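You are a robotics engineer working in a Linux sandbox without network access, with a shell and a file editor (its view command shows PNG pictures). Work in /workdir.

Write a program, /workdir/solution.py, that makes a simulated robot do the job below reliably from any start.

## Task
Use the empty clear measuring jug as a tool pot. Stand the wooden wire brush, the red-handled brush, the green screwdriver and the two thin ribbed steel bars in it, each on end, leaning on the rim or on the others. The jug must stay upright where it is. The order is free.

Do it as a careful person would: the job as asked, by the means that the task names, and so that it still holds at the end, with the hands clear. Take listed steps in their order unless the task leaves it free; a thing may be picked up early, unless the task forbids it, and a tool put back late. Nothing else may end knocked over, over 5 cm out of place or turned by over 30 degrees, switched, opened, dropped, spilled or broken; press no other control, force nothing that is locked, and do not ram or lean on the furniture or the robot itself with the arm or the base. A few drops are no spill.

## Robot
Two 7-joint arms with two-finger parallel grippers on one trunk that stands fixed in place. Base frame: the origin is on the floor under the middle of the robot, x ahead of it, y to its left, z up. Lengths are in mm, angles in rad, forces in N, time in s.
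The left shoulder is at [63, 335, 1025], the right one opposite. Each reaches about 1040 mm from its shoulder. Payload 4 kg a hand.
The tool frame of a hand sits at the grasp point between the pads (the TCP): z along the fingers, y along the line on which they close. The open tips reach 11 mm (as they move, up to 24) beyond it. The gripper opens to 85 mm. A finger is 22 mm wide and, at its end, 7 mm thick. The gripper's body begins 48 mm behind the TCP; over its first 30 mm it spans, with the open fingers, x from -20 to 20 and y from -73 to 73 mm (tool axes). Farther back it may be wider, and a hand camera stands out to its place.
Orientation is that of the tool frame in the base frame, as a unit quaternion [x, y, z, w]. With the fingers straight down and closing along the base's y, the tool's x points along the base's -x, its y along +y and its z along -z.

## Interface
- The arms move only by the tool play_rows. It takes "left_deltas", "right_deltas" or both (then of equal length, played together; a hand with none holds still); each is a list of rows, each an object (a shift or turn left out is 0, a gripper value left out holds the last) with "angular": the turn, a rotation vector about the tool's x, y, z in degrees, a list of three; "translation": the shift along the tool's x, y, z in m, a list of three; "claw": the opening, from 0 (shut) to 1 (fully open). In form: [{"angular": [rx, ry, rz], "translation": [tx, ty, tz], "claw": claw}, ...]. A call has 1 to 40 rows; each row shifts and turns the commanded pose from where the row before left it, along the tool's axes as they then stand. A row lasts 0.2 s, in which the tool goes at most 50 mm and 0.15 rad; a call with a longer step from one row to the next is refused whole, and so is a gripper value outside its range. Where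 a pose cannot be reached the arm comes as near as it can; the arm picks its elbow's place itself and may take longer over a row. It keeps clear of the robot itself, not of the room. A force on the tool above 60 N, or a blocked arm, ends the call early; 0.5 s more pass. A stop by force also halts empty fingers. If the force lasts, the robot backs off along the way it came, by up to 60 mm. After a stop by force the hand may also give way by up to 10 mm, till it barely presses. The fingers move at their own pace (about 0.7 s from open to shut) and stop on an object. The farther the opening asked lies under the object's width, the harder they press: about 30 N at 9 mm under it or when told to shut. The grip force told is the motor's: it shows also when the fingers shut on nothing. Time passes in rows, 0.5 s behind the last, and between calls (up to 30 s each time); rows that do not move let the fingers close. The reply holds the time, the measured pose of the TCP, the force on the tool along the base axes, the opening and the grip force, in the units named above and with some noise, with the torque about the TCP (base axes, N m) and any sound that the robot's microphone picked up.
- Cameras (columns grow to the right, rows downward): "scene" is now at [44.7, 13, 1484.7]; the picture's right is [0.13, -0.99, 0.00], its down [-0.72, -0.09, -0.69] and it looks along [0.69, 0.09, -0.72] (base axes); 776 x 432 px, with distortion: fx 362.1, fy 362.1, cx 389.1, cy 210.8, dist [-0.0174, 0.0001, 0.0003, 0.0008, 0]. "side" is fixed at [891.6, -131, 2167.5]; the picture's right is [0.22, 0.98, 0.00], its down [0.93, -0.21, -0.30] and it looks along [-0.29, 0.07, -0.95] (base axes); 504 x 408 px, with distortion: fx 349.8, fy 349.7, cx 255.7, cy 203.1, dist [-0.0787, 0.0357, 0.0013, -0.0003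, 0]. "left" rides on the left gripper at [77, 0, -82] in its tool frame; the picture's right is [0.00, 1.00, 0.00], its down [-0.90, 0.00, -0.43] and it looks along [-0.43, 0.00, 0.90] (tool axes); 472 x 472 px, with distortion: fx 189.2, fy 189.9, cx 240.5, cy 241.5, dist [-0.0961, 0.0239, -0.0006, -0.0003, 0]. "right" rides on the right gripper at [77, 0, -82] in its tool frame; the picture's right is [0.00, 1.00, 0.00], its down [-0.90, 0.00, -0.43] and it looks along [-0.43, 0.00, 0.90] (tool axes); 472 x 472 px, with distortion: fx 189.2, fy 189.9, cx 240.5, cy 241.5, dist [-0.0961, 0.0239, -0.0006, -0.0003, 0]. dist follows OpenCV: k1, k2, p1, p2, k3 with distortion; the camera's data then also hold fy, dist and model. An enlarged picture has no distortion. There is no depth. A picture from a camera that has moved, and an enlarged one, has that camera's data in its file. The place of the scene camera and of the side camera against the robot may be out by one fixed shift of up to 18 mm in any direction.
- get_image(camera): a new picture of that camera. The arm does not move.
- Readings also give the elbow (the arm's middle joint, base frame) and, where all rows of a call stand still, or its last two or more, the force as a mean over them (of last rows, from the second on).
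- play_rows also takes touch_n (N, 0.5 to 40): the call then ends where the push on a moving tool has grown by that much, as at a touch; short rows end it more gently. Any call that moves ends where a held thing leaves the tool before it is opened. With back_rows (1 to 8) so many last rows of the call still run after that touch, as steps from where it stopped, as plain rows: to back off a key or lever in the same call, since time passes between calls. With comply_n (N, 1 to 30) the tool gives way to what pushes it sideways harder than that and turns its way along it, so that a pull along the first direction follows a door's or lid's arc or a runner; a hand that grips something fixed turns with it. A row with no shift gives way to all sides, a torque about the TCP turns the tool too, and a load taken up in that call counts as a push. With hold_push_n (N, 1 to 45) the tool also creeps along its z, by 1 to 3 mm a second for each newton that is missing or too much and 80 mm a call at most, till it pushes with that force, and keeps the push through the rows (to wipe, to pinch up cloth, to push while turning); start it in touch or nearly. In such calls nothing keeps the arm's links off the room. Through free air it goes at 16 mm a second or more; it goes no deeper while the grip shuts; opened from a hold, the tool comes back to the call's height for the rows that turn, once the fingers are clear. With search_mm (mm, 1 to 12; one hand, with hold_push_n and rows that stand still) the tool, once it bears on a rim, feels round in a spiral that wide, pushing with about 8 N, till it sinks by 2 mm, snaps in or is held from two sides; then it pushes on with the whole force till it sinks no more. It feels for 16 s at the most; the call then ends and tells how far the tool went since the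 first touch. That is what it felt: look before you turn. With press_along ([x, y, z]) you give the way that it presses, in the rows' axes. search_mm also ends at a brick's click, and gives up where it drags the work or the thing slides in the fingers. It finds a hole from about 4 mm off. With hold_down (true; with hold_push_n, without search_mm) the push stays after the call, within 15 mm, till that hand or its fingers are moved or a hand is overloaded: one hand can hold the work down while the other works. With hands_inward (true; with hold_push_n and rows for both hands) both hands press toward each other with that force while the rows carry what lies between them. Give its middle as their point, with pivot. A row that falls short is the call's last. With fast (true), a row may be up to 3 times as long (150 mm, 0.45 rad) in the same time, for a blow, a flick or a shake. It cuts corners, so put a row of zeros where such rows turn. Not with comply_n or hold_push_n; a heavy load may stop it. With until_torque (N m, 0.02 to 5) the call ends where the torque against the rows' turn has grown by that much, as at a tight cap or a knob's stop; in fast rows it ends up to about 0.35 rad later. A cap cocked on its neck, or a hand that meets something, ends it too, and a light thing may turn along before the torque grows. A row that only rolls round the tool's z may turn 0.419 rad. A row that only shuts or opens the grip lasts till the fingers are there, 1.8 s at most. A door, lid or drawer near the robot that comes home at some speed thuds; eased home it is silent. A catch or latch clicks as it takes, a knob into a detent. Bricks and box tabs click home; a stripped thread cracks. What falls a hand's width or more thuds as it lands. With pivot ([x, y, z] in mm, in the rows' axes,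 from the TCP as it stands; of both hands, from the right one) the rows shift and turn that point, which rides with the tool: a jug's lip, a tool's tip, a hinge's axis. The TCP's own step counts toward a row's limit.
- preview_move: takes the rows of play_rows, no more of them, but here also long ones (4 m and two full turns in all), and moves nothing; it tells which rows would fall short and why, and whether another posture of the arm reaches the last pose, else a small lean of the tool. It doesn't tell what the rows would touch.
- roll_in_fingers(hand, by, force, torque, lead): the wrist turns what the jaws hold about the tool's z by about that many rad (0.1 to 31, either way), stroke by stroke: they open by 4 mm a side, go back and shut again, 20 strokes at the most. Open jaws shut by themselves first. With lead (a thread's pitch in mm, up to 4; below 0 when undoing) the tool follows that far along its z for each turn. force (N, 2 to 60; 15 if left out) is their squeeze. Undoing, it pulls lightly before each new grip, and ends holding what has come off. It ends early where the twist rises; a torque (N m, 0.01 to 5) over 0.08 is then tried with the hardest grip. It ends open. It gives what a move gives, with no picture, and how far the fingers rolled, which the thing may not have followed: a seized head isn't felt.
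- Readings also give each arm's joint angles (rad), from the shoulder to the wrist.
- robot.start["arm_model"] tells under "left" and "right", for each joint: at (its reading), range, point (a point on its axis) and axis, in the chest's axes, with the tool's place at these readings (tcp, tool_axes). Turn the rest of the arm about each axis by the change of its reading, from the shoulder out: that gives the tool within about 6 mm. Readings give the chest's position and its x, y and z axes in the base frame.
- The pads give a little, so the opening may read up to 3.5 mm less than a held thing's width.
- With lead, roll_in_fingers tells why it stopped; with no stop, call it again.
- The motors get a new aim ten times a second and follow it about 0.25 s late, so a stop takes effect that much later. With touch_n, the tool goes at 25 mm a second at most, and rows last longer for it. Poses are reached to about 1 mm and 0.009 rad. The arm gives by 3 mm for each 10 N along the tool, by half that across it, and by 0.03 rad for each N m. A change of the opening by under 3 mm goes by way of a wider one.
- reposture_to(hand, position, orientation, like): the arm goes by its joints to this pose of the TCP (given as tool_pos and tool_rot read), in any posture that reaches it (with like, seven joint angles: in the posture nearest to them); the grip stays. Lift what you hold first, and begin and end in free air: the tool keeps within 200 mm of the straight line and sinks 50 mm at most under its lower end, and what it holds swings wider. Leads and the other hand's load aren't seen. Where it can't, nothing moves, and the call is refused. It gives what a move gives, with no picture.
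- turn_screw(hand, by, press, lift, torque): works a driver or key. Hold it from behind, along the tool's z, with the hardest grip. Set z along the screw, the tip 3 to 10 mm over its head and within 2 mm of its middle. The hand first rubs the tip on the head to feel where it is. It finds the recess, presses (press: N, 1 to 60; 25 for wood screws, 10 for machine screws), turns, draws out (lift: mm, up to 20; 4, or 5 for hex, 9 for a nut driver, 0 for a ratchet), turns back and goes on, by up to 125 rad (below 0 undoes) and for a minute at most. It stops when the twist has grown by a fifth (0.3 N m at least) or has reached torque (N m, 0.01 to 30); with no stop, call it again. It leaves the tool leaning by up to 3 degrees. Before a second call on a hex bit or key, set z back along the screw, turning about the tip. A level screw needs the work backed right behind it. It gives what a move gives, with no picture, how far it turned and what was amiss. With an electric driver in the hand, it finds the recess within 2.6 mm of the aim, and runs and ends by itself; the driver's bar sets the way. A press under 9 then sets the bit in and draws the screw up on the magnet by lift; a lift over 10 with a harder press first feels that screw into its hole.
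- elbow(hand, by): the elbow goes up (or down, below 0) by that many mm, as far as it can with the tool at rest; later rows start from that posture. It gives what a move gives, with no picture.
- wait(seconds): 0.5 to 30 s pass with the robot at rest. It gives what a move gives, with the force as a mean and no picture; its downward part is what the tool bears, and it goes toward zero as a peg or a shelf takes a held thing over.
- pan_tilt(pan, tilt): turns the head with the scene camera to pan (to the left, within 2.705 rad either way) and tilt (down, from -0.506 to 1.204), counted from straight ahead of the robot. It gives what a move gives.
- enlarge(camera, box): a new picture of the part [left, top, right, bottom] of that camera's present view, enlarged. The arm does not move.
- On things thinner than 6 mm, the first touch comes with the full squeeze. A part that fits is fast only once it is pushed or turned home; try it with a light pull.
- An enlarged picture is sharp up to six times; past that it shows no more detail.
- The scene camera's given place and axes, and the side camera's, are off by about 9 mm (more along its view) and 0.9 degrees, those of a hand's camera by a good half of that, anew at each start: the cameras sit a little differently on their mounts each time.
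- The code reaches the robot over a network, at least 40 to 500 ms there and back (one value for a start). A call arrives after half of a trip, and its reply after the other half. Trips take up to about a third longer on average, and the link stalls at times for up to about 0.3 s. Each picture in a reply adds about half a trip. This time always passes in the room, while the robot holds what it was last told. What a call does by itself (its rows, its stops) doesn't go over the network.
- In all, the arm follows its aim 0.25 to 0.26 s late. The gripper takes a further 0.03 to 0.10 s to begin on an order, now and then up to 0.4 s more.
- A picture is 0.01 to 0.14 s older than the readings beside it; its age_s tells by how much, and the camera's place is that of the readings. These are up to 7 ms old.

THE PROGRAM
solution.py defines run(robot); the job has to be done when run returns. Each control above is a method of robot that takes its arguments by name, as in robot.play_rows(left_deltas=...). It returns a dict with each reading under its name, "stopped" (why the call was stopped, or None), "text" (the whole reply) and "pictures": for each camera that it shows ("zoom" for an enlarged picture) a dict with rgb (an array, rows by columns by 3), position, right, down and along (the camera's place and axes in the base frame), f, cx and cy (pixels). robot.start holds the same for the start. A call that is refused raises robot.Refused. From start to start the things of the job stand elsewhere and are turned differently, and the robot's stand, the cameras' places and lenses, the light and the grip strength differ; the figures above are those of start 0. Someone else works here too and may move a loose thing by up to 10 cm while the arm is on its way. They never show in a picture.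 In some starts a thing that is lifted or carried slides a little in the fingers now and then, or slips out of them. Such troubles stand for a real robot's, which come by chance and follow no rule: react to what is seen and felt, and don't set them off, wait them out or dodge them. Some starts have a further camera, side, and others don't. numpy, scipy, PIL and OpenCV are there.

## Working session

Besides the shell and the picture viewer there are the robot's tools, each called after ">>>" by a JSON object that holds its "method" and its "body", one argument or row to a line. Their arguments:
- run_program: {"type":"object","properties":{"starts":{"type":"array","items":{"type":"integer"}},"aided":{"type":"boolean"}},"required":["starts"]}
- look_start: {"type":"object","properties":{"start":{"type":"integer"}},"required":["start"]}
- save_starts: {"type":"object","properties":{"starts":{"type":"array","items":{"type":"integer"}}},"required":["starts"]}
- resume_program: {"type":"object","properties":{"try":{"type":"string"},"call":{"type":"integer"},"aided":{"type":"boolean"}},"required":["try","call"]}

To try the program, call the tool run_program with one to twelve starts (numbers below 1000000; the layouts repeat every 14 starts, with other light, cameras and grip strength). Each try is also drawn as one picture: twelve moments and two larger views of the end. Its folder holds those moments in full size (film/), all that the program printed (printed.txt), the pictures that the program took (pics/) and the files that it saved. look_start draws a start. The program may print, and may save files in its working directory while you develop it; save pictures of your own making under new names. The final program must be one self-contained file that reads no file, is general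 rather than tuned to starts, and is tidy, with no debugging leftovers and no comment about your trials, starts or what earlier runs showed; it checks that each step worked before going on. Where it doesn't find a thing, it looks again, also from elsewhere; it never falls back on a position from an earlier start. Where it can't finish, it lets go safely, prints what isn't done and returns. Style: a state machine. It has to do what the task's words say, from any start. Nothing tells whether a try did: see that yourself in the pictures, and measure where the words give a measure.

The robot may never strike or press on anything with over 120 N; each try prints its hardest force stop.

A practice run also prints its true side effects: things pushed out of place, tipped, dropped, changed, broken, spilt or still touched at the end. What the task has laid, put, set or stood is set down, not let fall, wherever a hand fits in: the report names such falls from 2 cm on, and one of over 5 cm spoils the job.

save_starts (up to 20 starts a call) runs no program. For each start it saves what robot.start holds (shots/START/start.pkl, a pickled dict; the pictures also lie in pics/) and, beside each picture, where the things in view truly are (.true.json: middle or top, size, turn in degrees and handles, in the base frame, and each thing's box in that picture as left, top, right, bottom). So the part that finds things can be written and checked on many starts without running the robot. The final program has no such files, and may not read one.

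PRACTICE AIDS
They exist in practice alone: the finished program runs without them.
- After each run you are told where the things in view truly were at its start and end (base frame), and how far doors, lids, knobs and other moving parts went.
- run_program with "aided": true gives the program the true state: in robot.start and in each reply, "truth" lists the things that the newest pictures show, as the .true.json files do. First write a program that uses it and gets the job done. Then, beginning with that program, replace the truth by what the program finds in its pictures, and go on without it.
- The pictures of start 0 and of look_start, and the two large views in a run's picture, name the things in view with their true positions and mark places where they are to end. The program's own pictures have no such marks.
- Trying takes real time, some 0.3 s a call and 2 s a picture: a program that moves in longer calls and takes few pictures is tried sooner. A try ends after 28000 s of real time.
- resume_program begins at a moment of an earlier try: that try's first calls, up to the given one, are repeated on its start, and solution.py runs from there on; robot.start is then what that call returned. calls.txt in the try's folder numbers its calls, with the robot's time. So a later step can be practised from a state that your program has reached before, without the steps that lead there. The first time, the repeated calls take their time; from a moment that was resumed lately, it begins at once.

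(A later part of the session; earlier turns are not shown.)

View /workdir/pics/a.png

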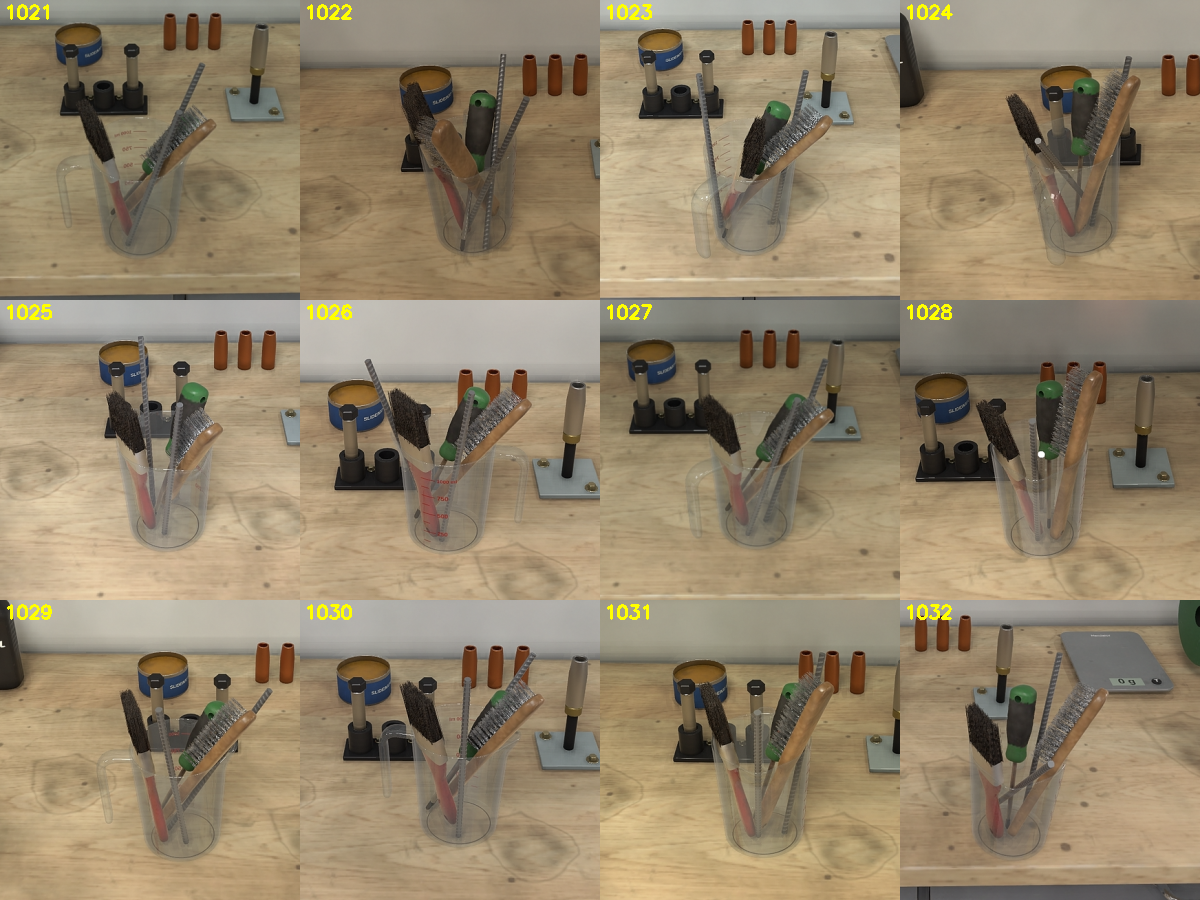

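```bash
cd /workdir/runs; for d in 030_*; do echo "== $d"; cat $d/printed.txt; done; ls 030_start1025 030_start1025/film; ls 030_start1025/pics | wc -l
```

```text
== 030_start1021
All five tools stand in the jug.
== 030_start1022
The green screwdriver couldn't be gripped there.
The wire brush couldn't be gripped there.
All five tools stand in the jug.
== 030_start1023
All five tools stand in the jug.
== 030_start1024
The red-handled brush isn't where it was.
All five tools stand in the jug.
== 030_start1025
The green screwdriver isn't where it was.
The green screwdriver isn't where it was.
The green screwdriver slipped out of the fingers.
All five tools stand in the jug.
== 030_start1026
The steel bar didn't reach the jug's floor.
All five tools stand in the jug.
== 030_start1027
The steel bar didn't reach the jug's floor.
All five tools stand in the jug.
== 030_start1028
The red-handled brush slipped out of the fingers.
All five tools stand in the jug.
== 030_start1029
All five tools stand in the jug.
== 030_start1030
All five tools stand in the jug.
== 030_start1031
The red-handled brush couldn't be gripped there.
The steel bar didn't reach the jug's floor.
All five tools stand in the jug.
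== 030_start1032
All five tools stand in the jug.
030_start1025:
calls.txt
film
film.png
pics
printed.txt
solution.py

030_start1025/film:
00_0s.png
01_24s.png
02_41s.png
03_92s.png
04_118s.png
05_158s.png
06_188s.png
07_233s.png
08_297s.png
09_376s.png
10_443s.png
11_552s.png
208
```

View /workdir/runs/030_start1021/film.png

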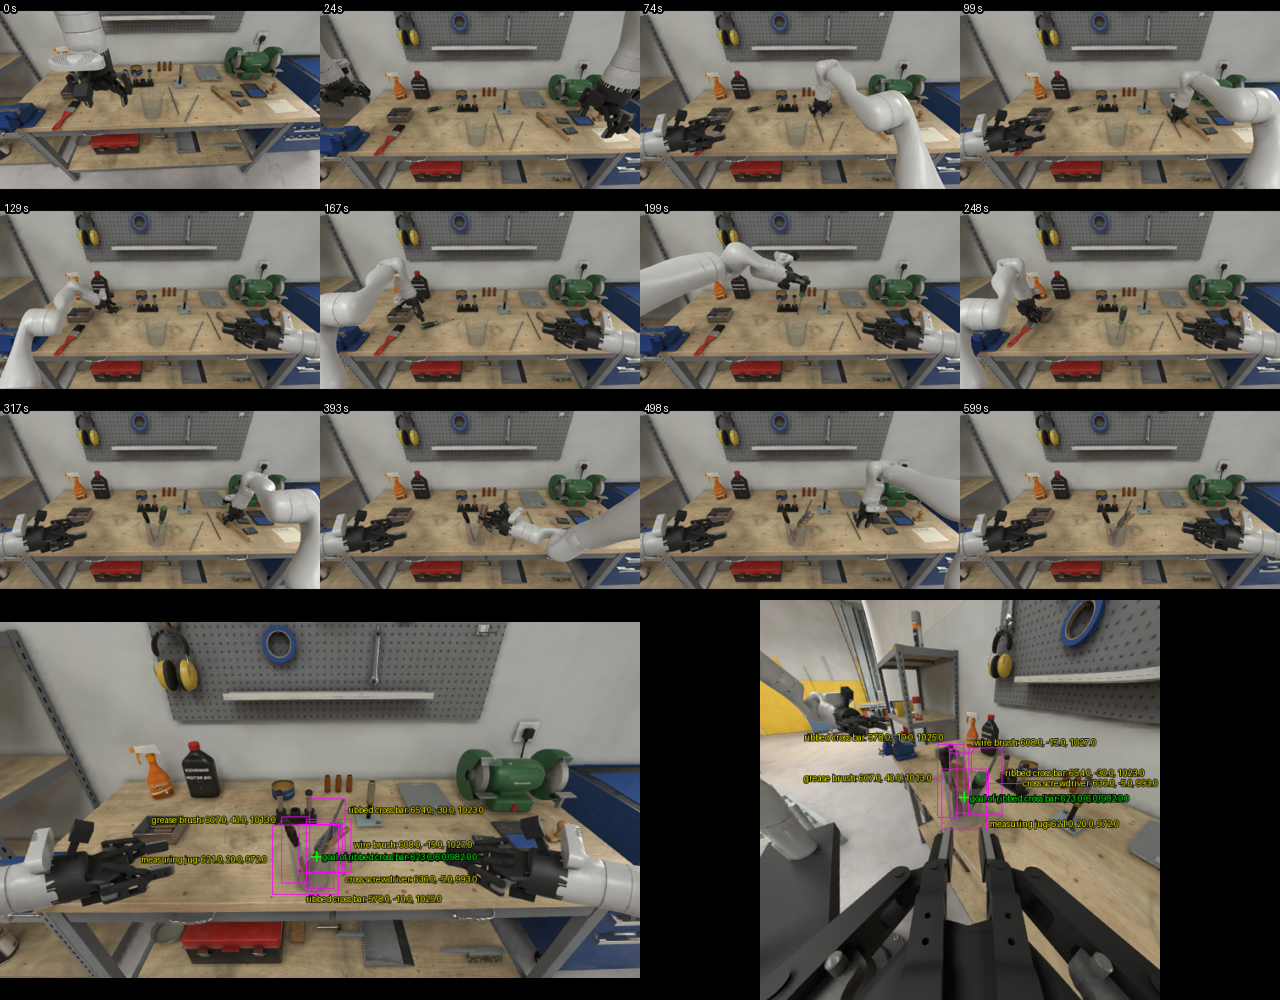

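View /workdir/runs/030_start1027/film.png

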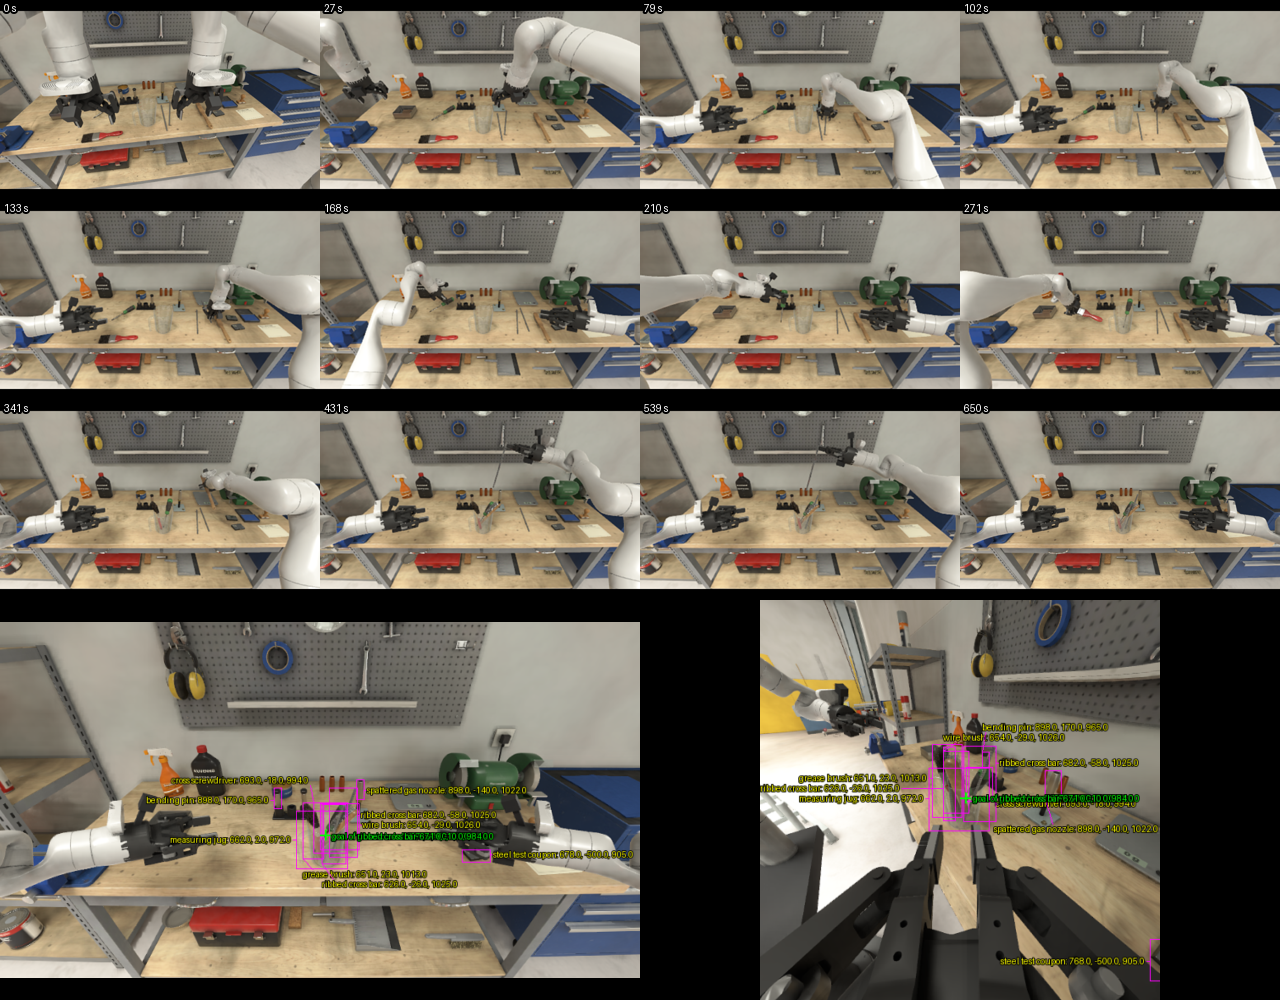

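View /workdir/runs/030_start1025/film.png

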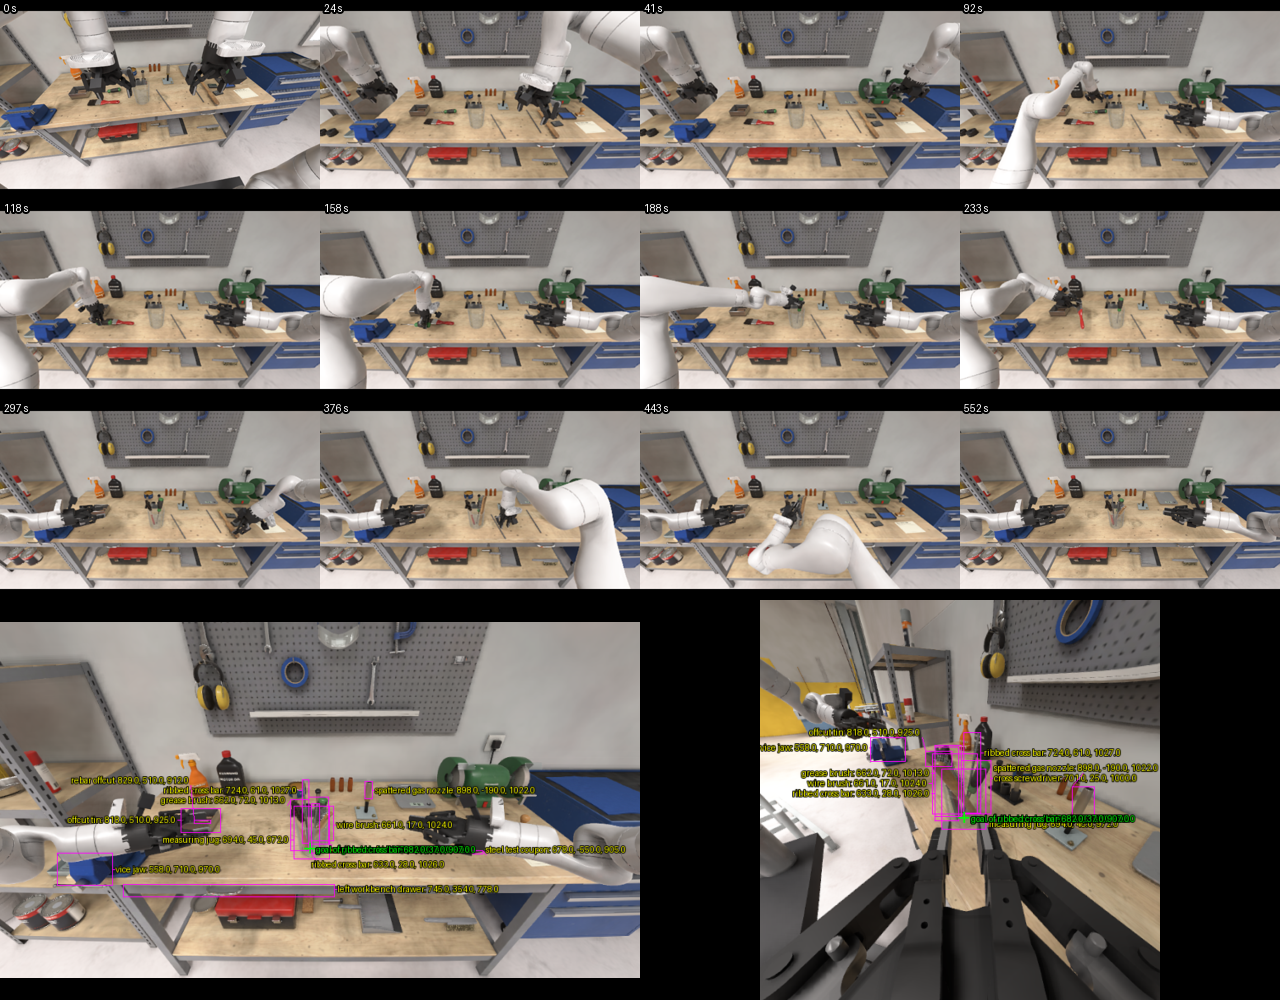

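View /workdir/runs/030_start1028/film.png

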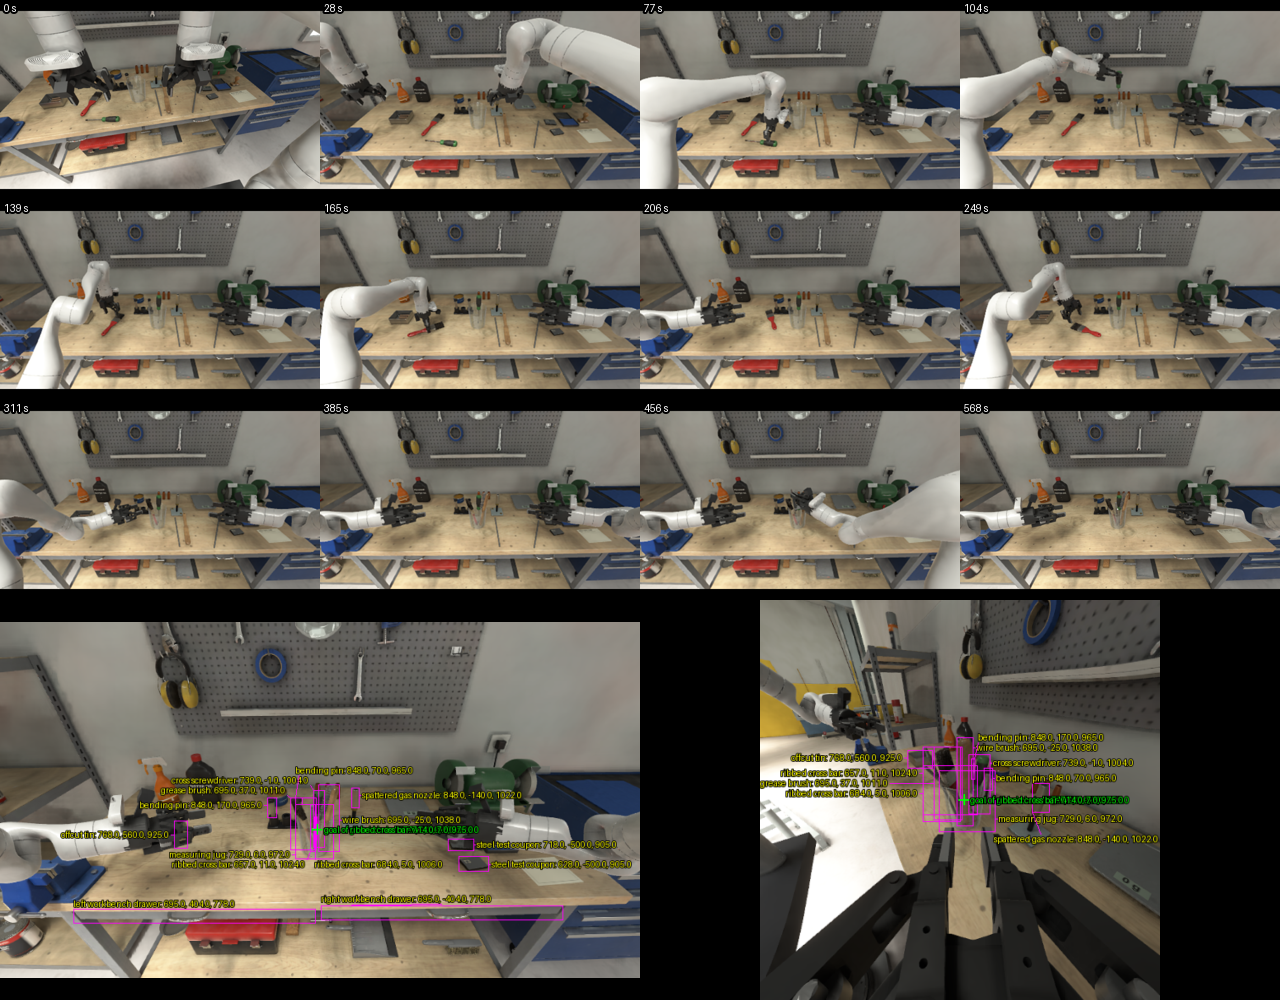

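```bash
cd /workdir/dev; for s in 1021 1027; do ls /workdir/runs/030_start$s/pics/*.png | sort -t/ -k6 -n | tail -6; done
cat > last4.py <<'EOF'
"""last4.py DIR...: the last three pictures of each try, side by side."""
import sys,glob,cv2,numpy as np
rows=[]
for d in sys.argv[1:]:
    fs=sorted(glob.glob(f'/workdir/runs/{d}/pics/*.png'),key=lambda f:int(f.split('/')[-1].split('_')[0]))[-3:]
    r=[]
    for f in fs:
        im=cv2.imread(f); h,w=im.shape[:2]; m=min(h,w)
        im=cv2.resize(im[(h-m)//2:(h+m)//2,(w-m)//2:(w+m)//2],(440,440),interpolation=cv2.INTER_AREA)
        cv2.putText(im,d[-4:]+' '+f.split('/')[-1],(4,18),0,.6,(0,255,255),2); r.append(im)
    rows.append(np.hstack(r))
cv2.imwrite('/workdir/pics/b.png',np.vstack(rows))
EOF
python last4.py 030_start1021 030_start1027
```

```text
/workdir/runs/030_start1021/pics/300_zoom.png
/workdir/runs/030_start1021/pics/301_zoom.png
/workdir/runs/030_start1021/pics/302_zoom.png
/workdir/runs/030_start1021/pics/312_zoom.png
/workdir/runs/030_start1021/pics/313_zoom.png
/workdir/runs/030_start1021/pics/314_zoom.png
/workdir/runs/030_start1027/pics/344_zoom.png
/workdir/runs/030_start1027/pics/345_zoom.png
/workdir/runs/030_start1027/pics/346_zoom.png
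/workdir/runs/030_start1027/pics/357_zoom.png
/workdir/runs/030_start1027/pics/358_zoom.png
/workdir/runs/030_start1027/pics/359_zoom.png
```

View /workdir/pics/b.png

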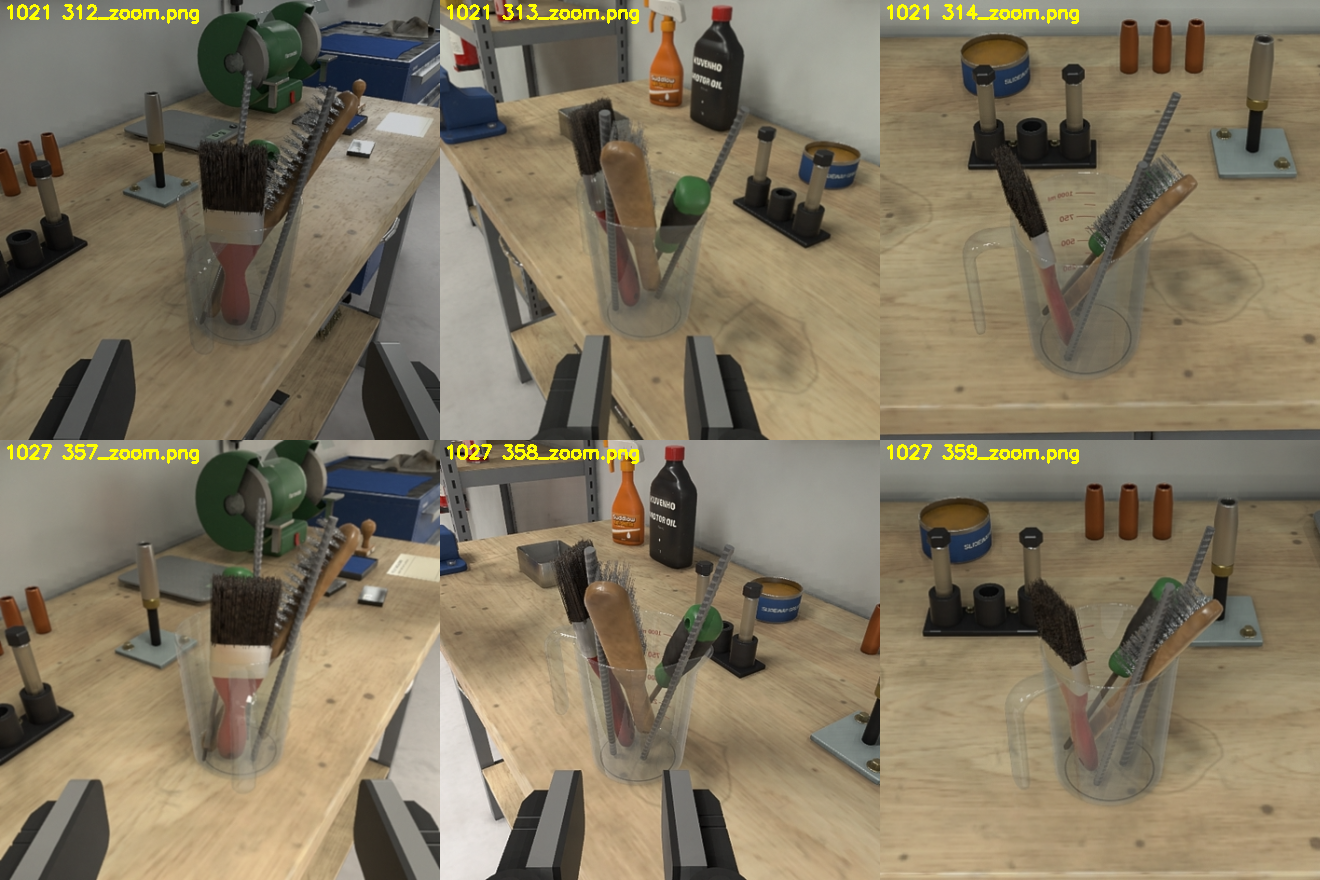

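```bash
cd /workdir; cmp solution.py runs/030_start1032/solution.py && cmp solution.py runs/029_start28000/solution.py && echo "file = the one tried in runs 029 and 030"; grep -nE "open\(|truth|imwrite|pickle|np\.(load|save)|\.true" solution.py; grep -nE "^(import|from) " solution.py; cat runs/029_*/printed.txt runs/030_*/printed.txt | sort | uniq -c | sort -rn; grep -l "isn't where" runs/029_*/printed.txt runs/030_*/printed.txt; cat runs/*_start1002/printed.txt | tail -8
```

```text
file = the one tried in runs 029 and 030
9:import contextlib
10:import itertools
11:from dataclasses import dataclass, field, replace
12:from enum import Enum, auto
14:import cv2
15:import numpy as np
16:from scipy import ndimage
17:from scipy.optimize import least_squares
18:from scipy.spatial.transform import Rotation
     24 All five tools stand in the jug.
      5 The steel bar didn't reach the jug's floor.
      3 The green screwdriver couldn't be gripped there.
      2 The red-handled brush didn't reach the jug's floor.
      2 The green screwdriver isn't where it was.
      1 The wire brush couldn't be gripped there.
      1 The red-handled brush slipped out of the fingers.
      1 The red-handled brush isn't where it was.
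      1 The red-handled brush couldn't be gripped there.
      1 The green screwdriver slipped out of the fingers.
runs/030_start1024/printed.txt
runs/030_start1025/printed.txt
The steel bar slipped out of the fingers.
Not done: not in the jug: steel bar.
The green screwdriver slipped out of the fingers.
The green screwdriver slipped out of the fingers.
The steel bar didn't reach the jug's floor.
All five tools stand in the jug.
```

```bash
cd /workdir/runs; for d in *1002*; do echo "== $d"; ls $d; wc -l $d/calls.txt $d/solution.py; head -2 $d/calls.txt | cut -c1-200; tail -1 $d/calls.txt | cut -c1-200; cat $d/printed.txt; done; echo; ls | sed 's/_start/ /' | awk '{a[$1]=a[$1]" "$2} END{for(k in a) print k":"a[k]}' | sort | tail -14; for r in 019 020 021 022 023 024 025 026 027 028 029 030; do d=$(ls -d ${r}_* | head -1); echo $r $(md5sum < $d/solution.py | cut -c1-8) $(wc -l < $d/solution.py) $(grep -c truth $d/solution.py); done
```

```text
== 023_start1002
calls.txt
film
film.png
pics
printed.txt
solution.py
  219 023_start1002/calls.txt
 1833 023_start1002/solution.py
 2052 total
1 1.3 s pan_tilt
2 1.4 s get_image
219 476.3 s enlarge
The steel bar slipped out of the fingers.
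Not done: not in the jug: steel bar.
== 024_start1002
calls.txt
cases.pkl
film
film.png
log.txt
ov_005.jpg
ov_007.jpg
ov_009.jpg
ov_014.jpg
ov_016.jpg
ov_018.jpg
ov_019.jpg
ov_020.jpg
ov_021.jpg
ov_028.jpg
ov_029.jpg
ov_040.jpg
ov_041.jpg
ov_042.jpg
ov_043.jpg
ov_044.jpg
ov_047.jpg
ov_048.jpg
ov_056.jpg
ov_057.jpg
ov_058.jpg
ov_064.jpg
ov_065.jpg
ov_066.jpg
ov_067.jpg
ov_068.jpg
ov_069.jpg
ov_070.jpg
ov_071.jpg
ov_073.jpg
ov_075.jpg
ov_077.jpg
ov_079.jpg
ov_081.jpg
ov_083.jpg
ov_084.jpg
ov_085.jpg
ov_086.jpg
ov_090.jpg
ov_091.jpg
ov_101.jpg
ov_102.jpg
ov_103.jpg
ov_105.jpg
ov_106.jpg
ov_107.jpg
ov_118.jpg
ov_119.jpg
ov_120.jpg
ov_125.jpg
ov_126.jpg
ov_139.jpg
ov_140.jpg
ov_141.jpg
ov_143.jpg
ov_144.jpg
ov_145.jpg
ov_157.jpg
ov_158.jpg
ov_159.jpg
ov_162.jpg
ov_163.jpg
ov_173.jpg
ov_174.jpg
ov_175.jpg
ov_177.jpg
ov_178.jpg
ov_179.jpg
ov_190.jpg
ov_191.jpg
ov_192.jpg
ov_196.jpg
ov_197.jpg
ov_205.jpg
ov_206.jpg
ov_207.jpg
ov_218.jpg
ov_219.jpg
ov_233.jpg
ov_234.jpg
ov_235.jpg
ov_237.jpg
ov_238.jpg
ov_239.jpg
ov_245.jpg
ov_246.jpg
ov_247.jpg
ov_259.jpg
ov_260.jpg
ov_261.jpg
ov_266.jpg
ov_267.jpg
ov_268.jpg
ov_287.jpg
ov_288.jpg
ov_289.jpg
ov_292.jpg
ov_293.jpg
ov_307.jpg
ov_308.jpg
ov_309.jpg
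ov_311.jpg
ov_312.jpg
ov_313.jpg
ov_326.jpg
ov_327.jpg
ov_328.jpg
pics
printed.txt
rec
solution.py
 323 024_start1002/calls.txt
   2 024_start1002/solution.py
 325 total
1 1.3 s pan_tilt
2 1.5 s get_image
323 722.2 s enlarge
The green screwdriver slipped out of the fingers.
The green screwdriver slipped out of the fingers.
The steel bar didn't reach the jug's floor.
All five tools stand in the jug.

017: 10 12 13 9
018: 28 29
019: 30 31 32 33 34 35 36 39
020: 13 3 9
021: 42 43 44 45 46 47 48
022: 49 50 51 52 53 54 55
023: 1000 1001 1002 1003 1004 1005 1006
024: 1002 1004 1005
025: 7
026: 56 59 62
027: 1007 1008 1009 1010 1011 1012 1013
028: 1014 1015 1016 1017 1018 1019 1020
029: 28000 28001 28002 28003 28004 28005 28006 28007 28008 28009 28010 28011
030: 1021 1022 1023 1024 1025 1026 1027 1028 1029 1030 1031 1032
019 98294843 2 0
020 9ee2f65c 2 0
021 98294843 2 0
022 98294843 2 0
023 b90b6cb4 1833 0
024 98294843 2 0
025 d8a4b9dc 2 0
026 0227404a 2 0
027 3efe4ea0 1890 0
028 3efe4ea0 1890 0
029 97c50114 1890 0
030 97c50114 1890 0
```

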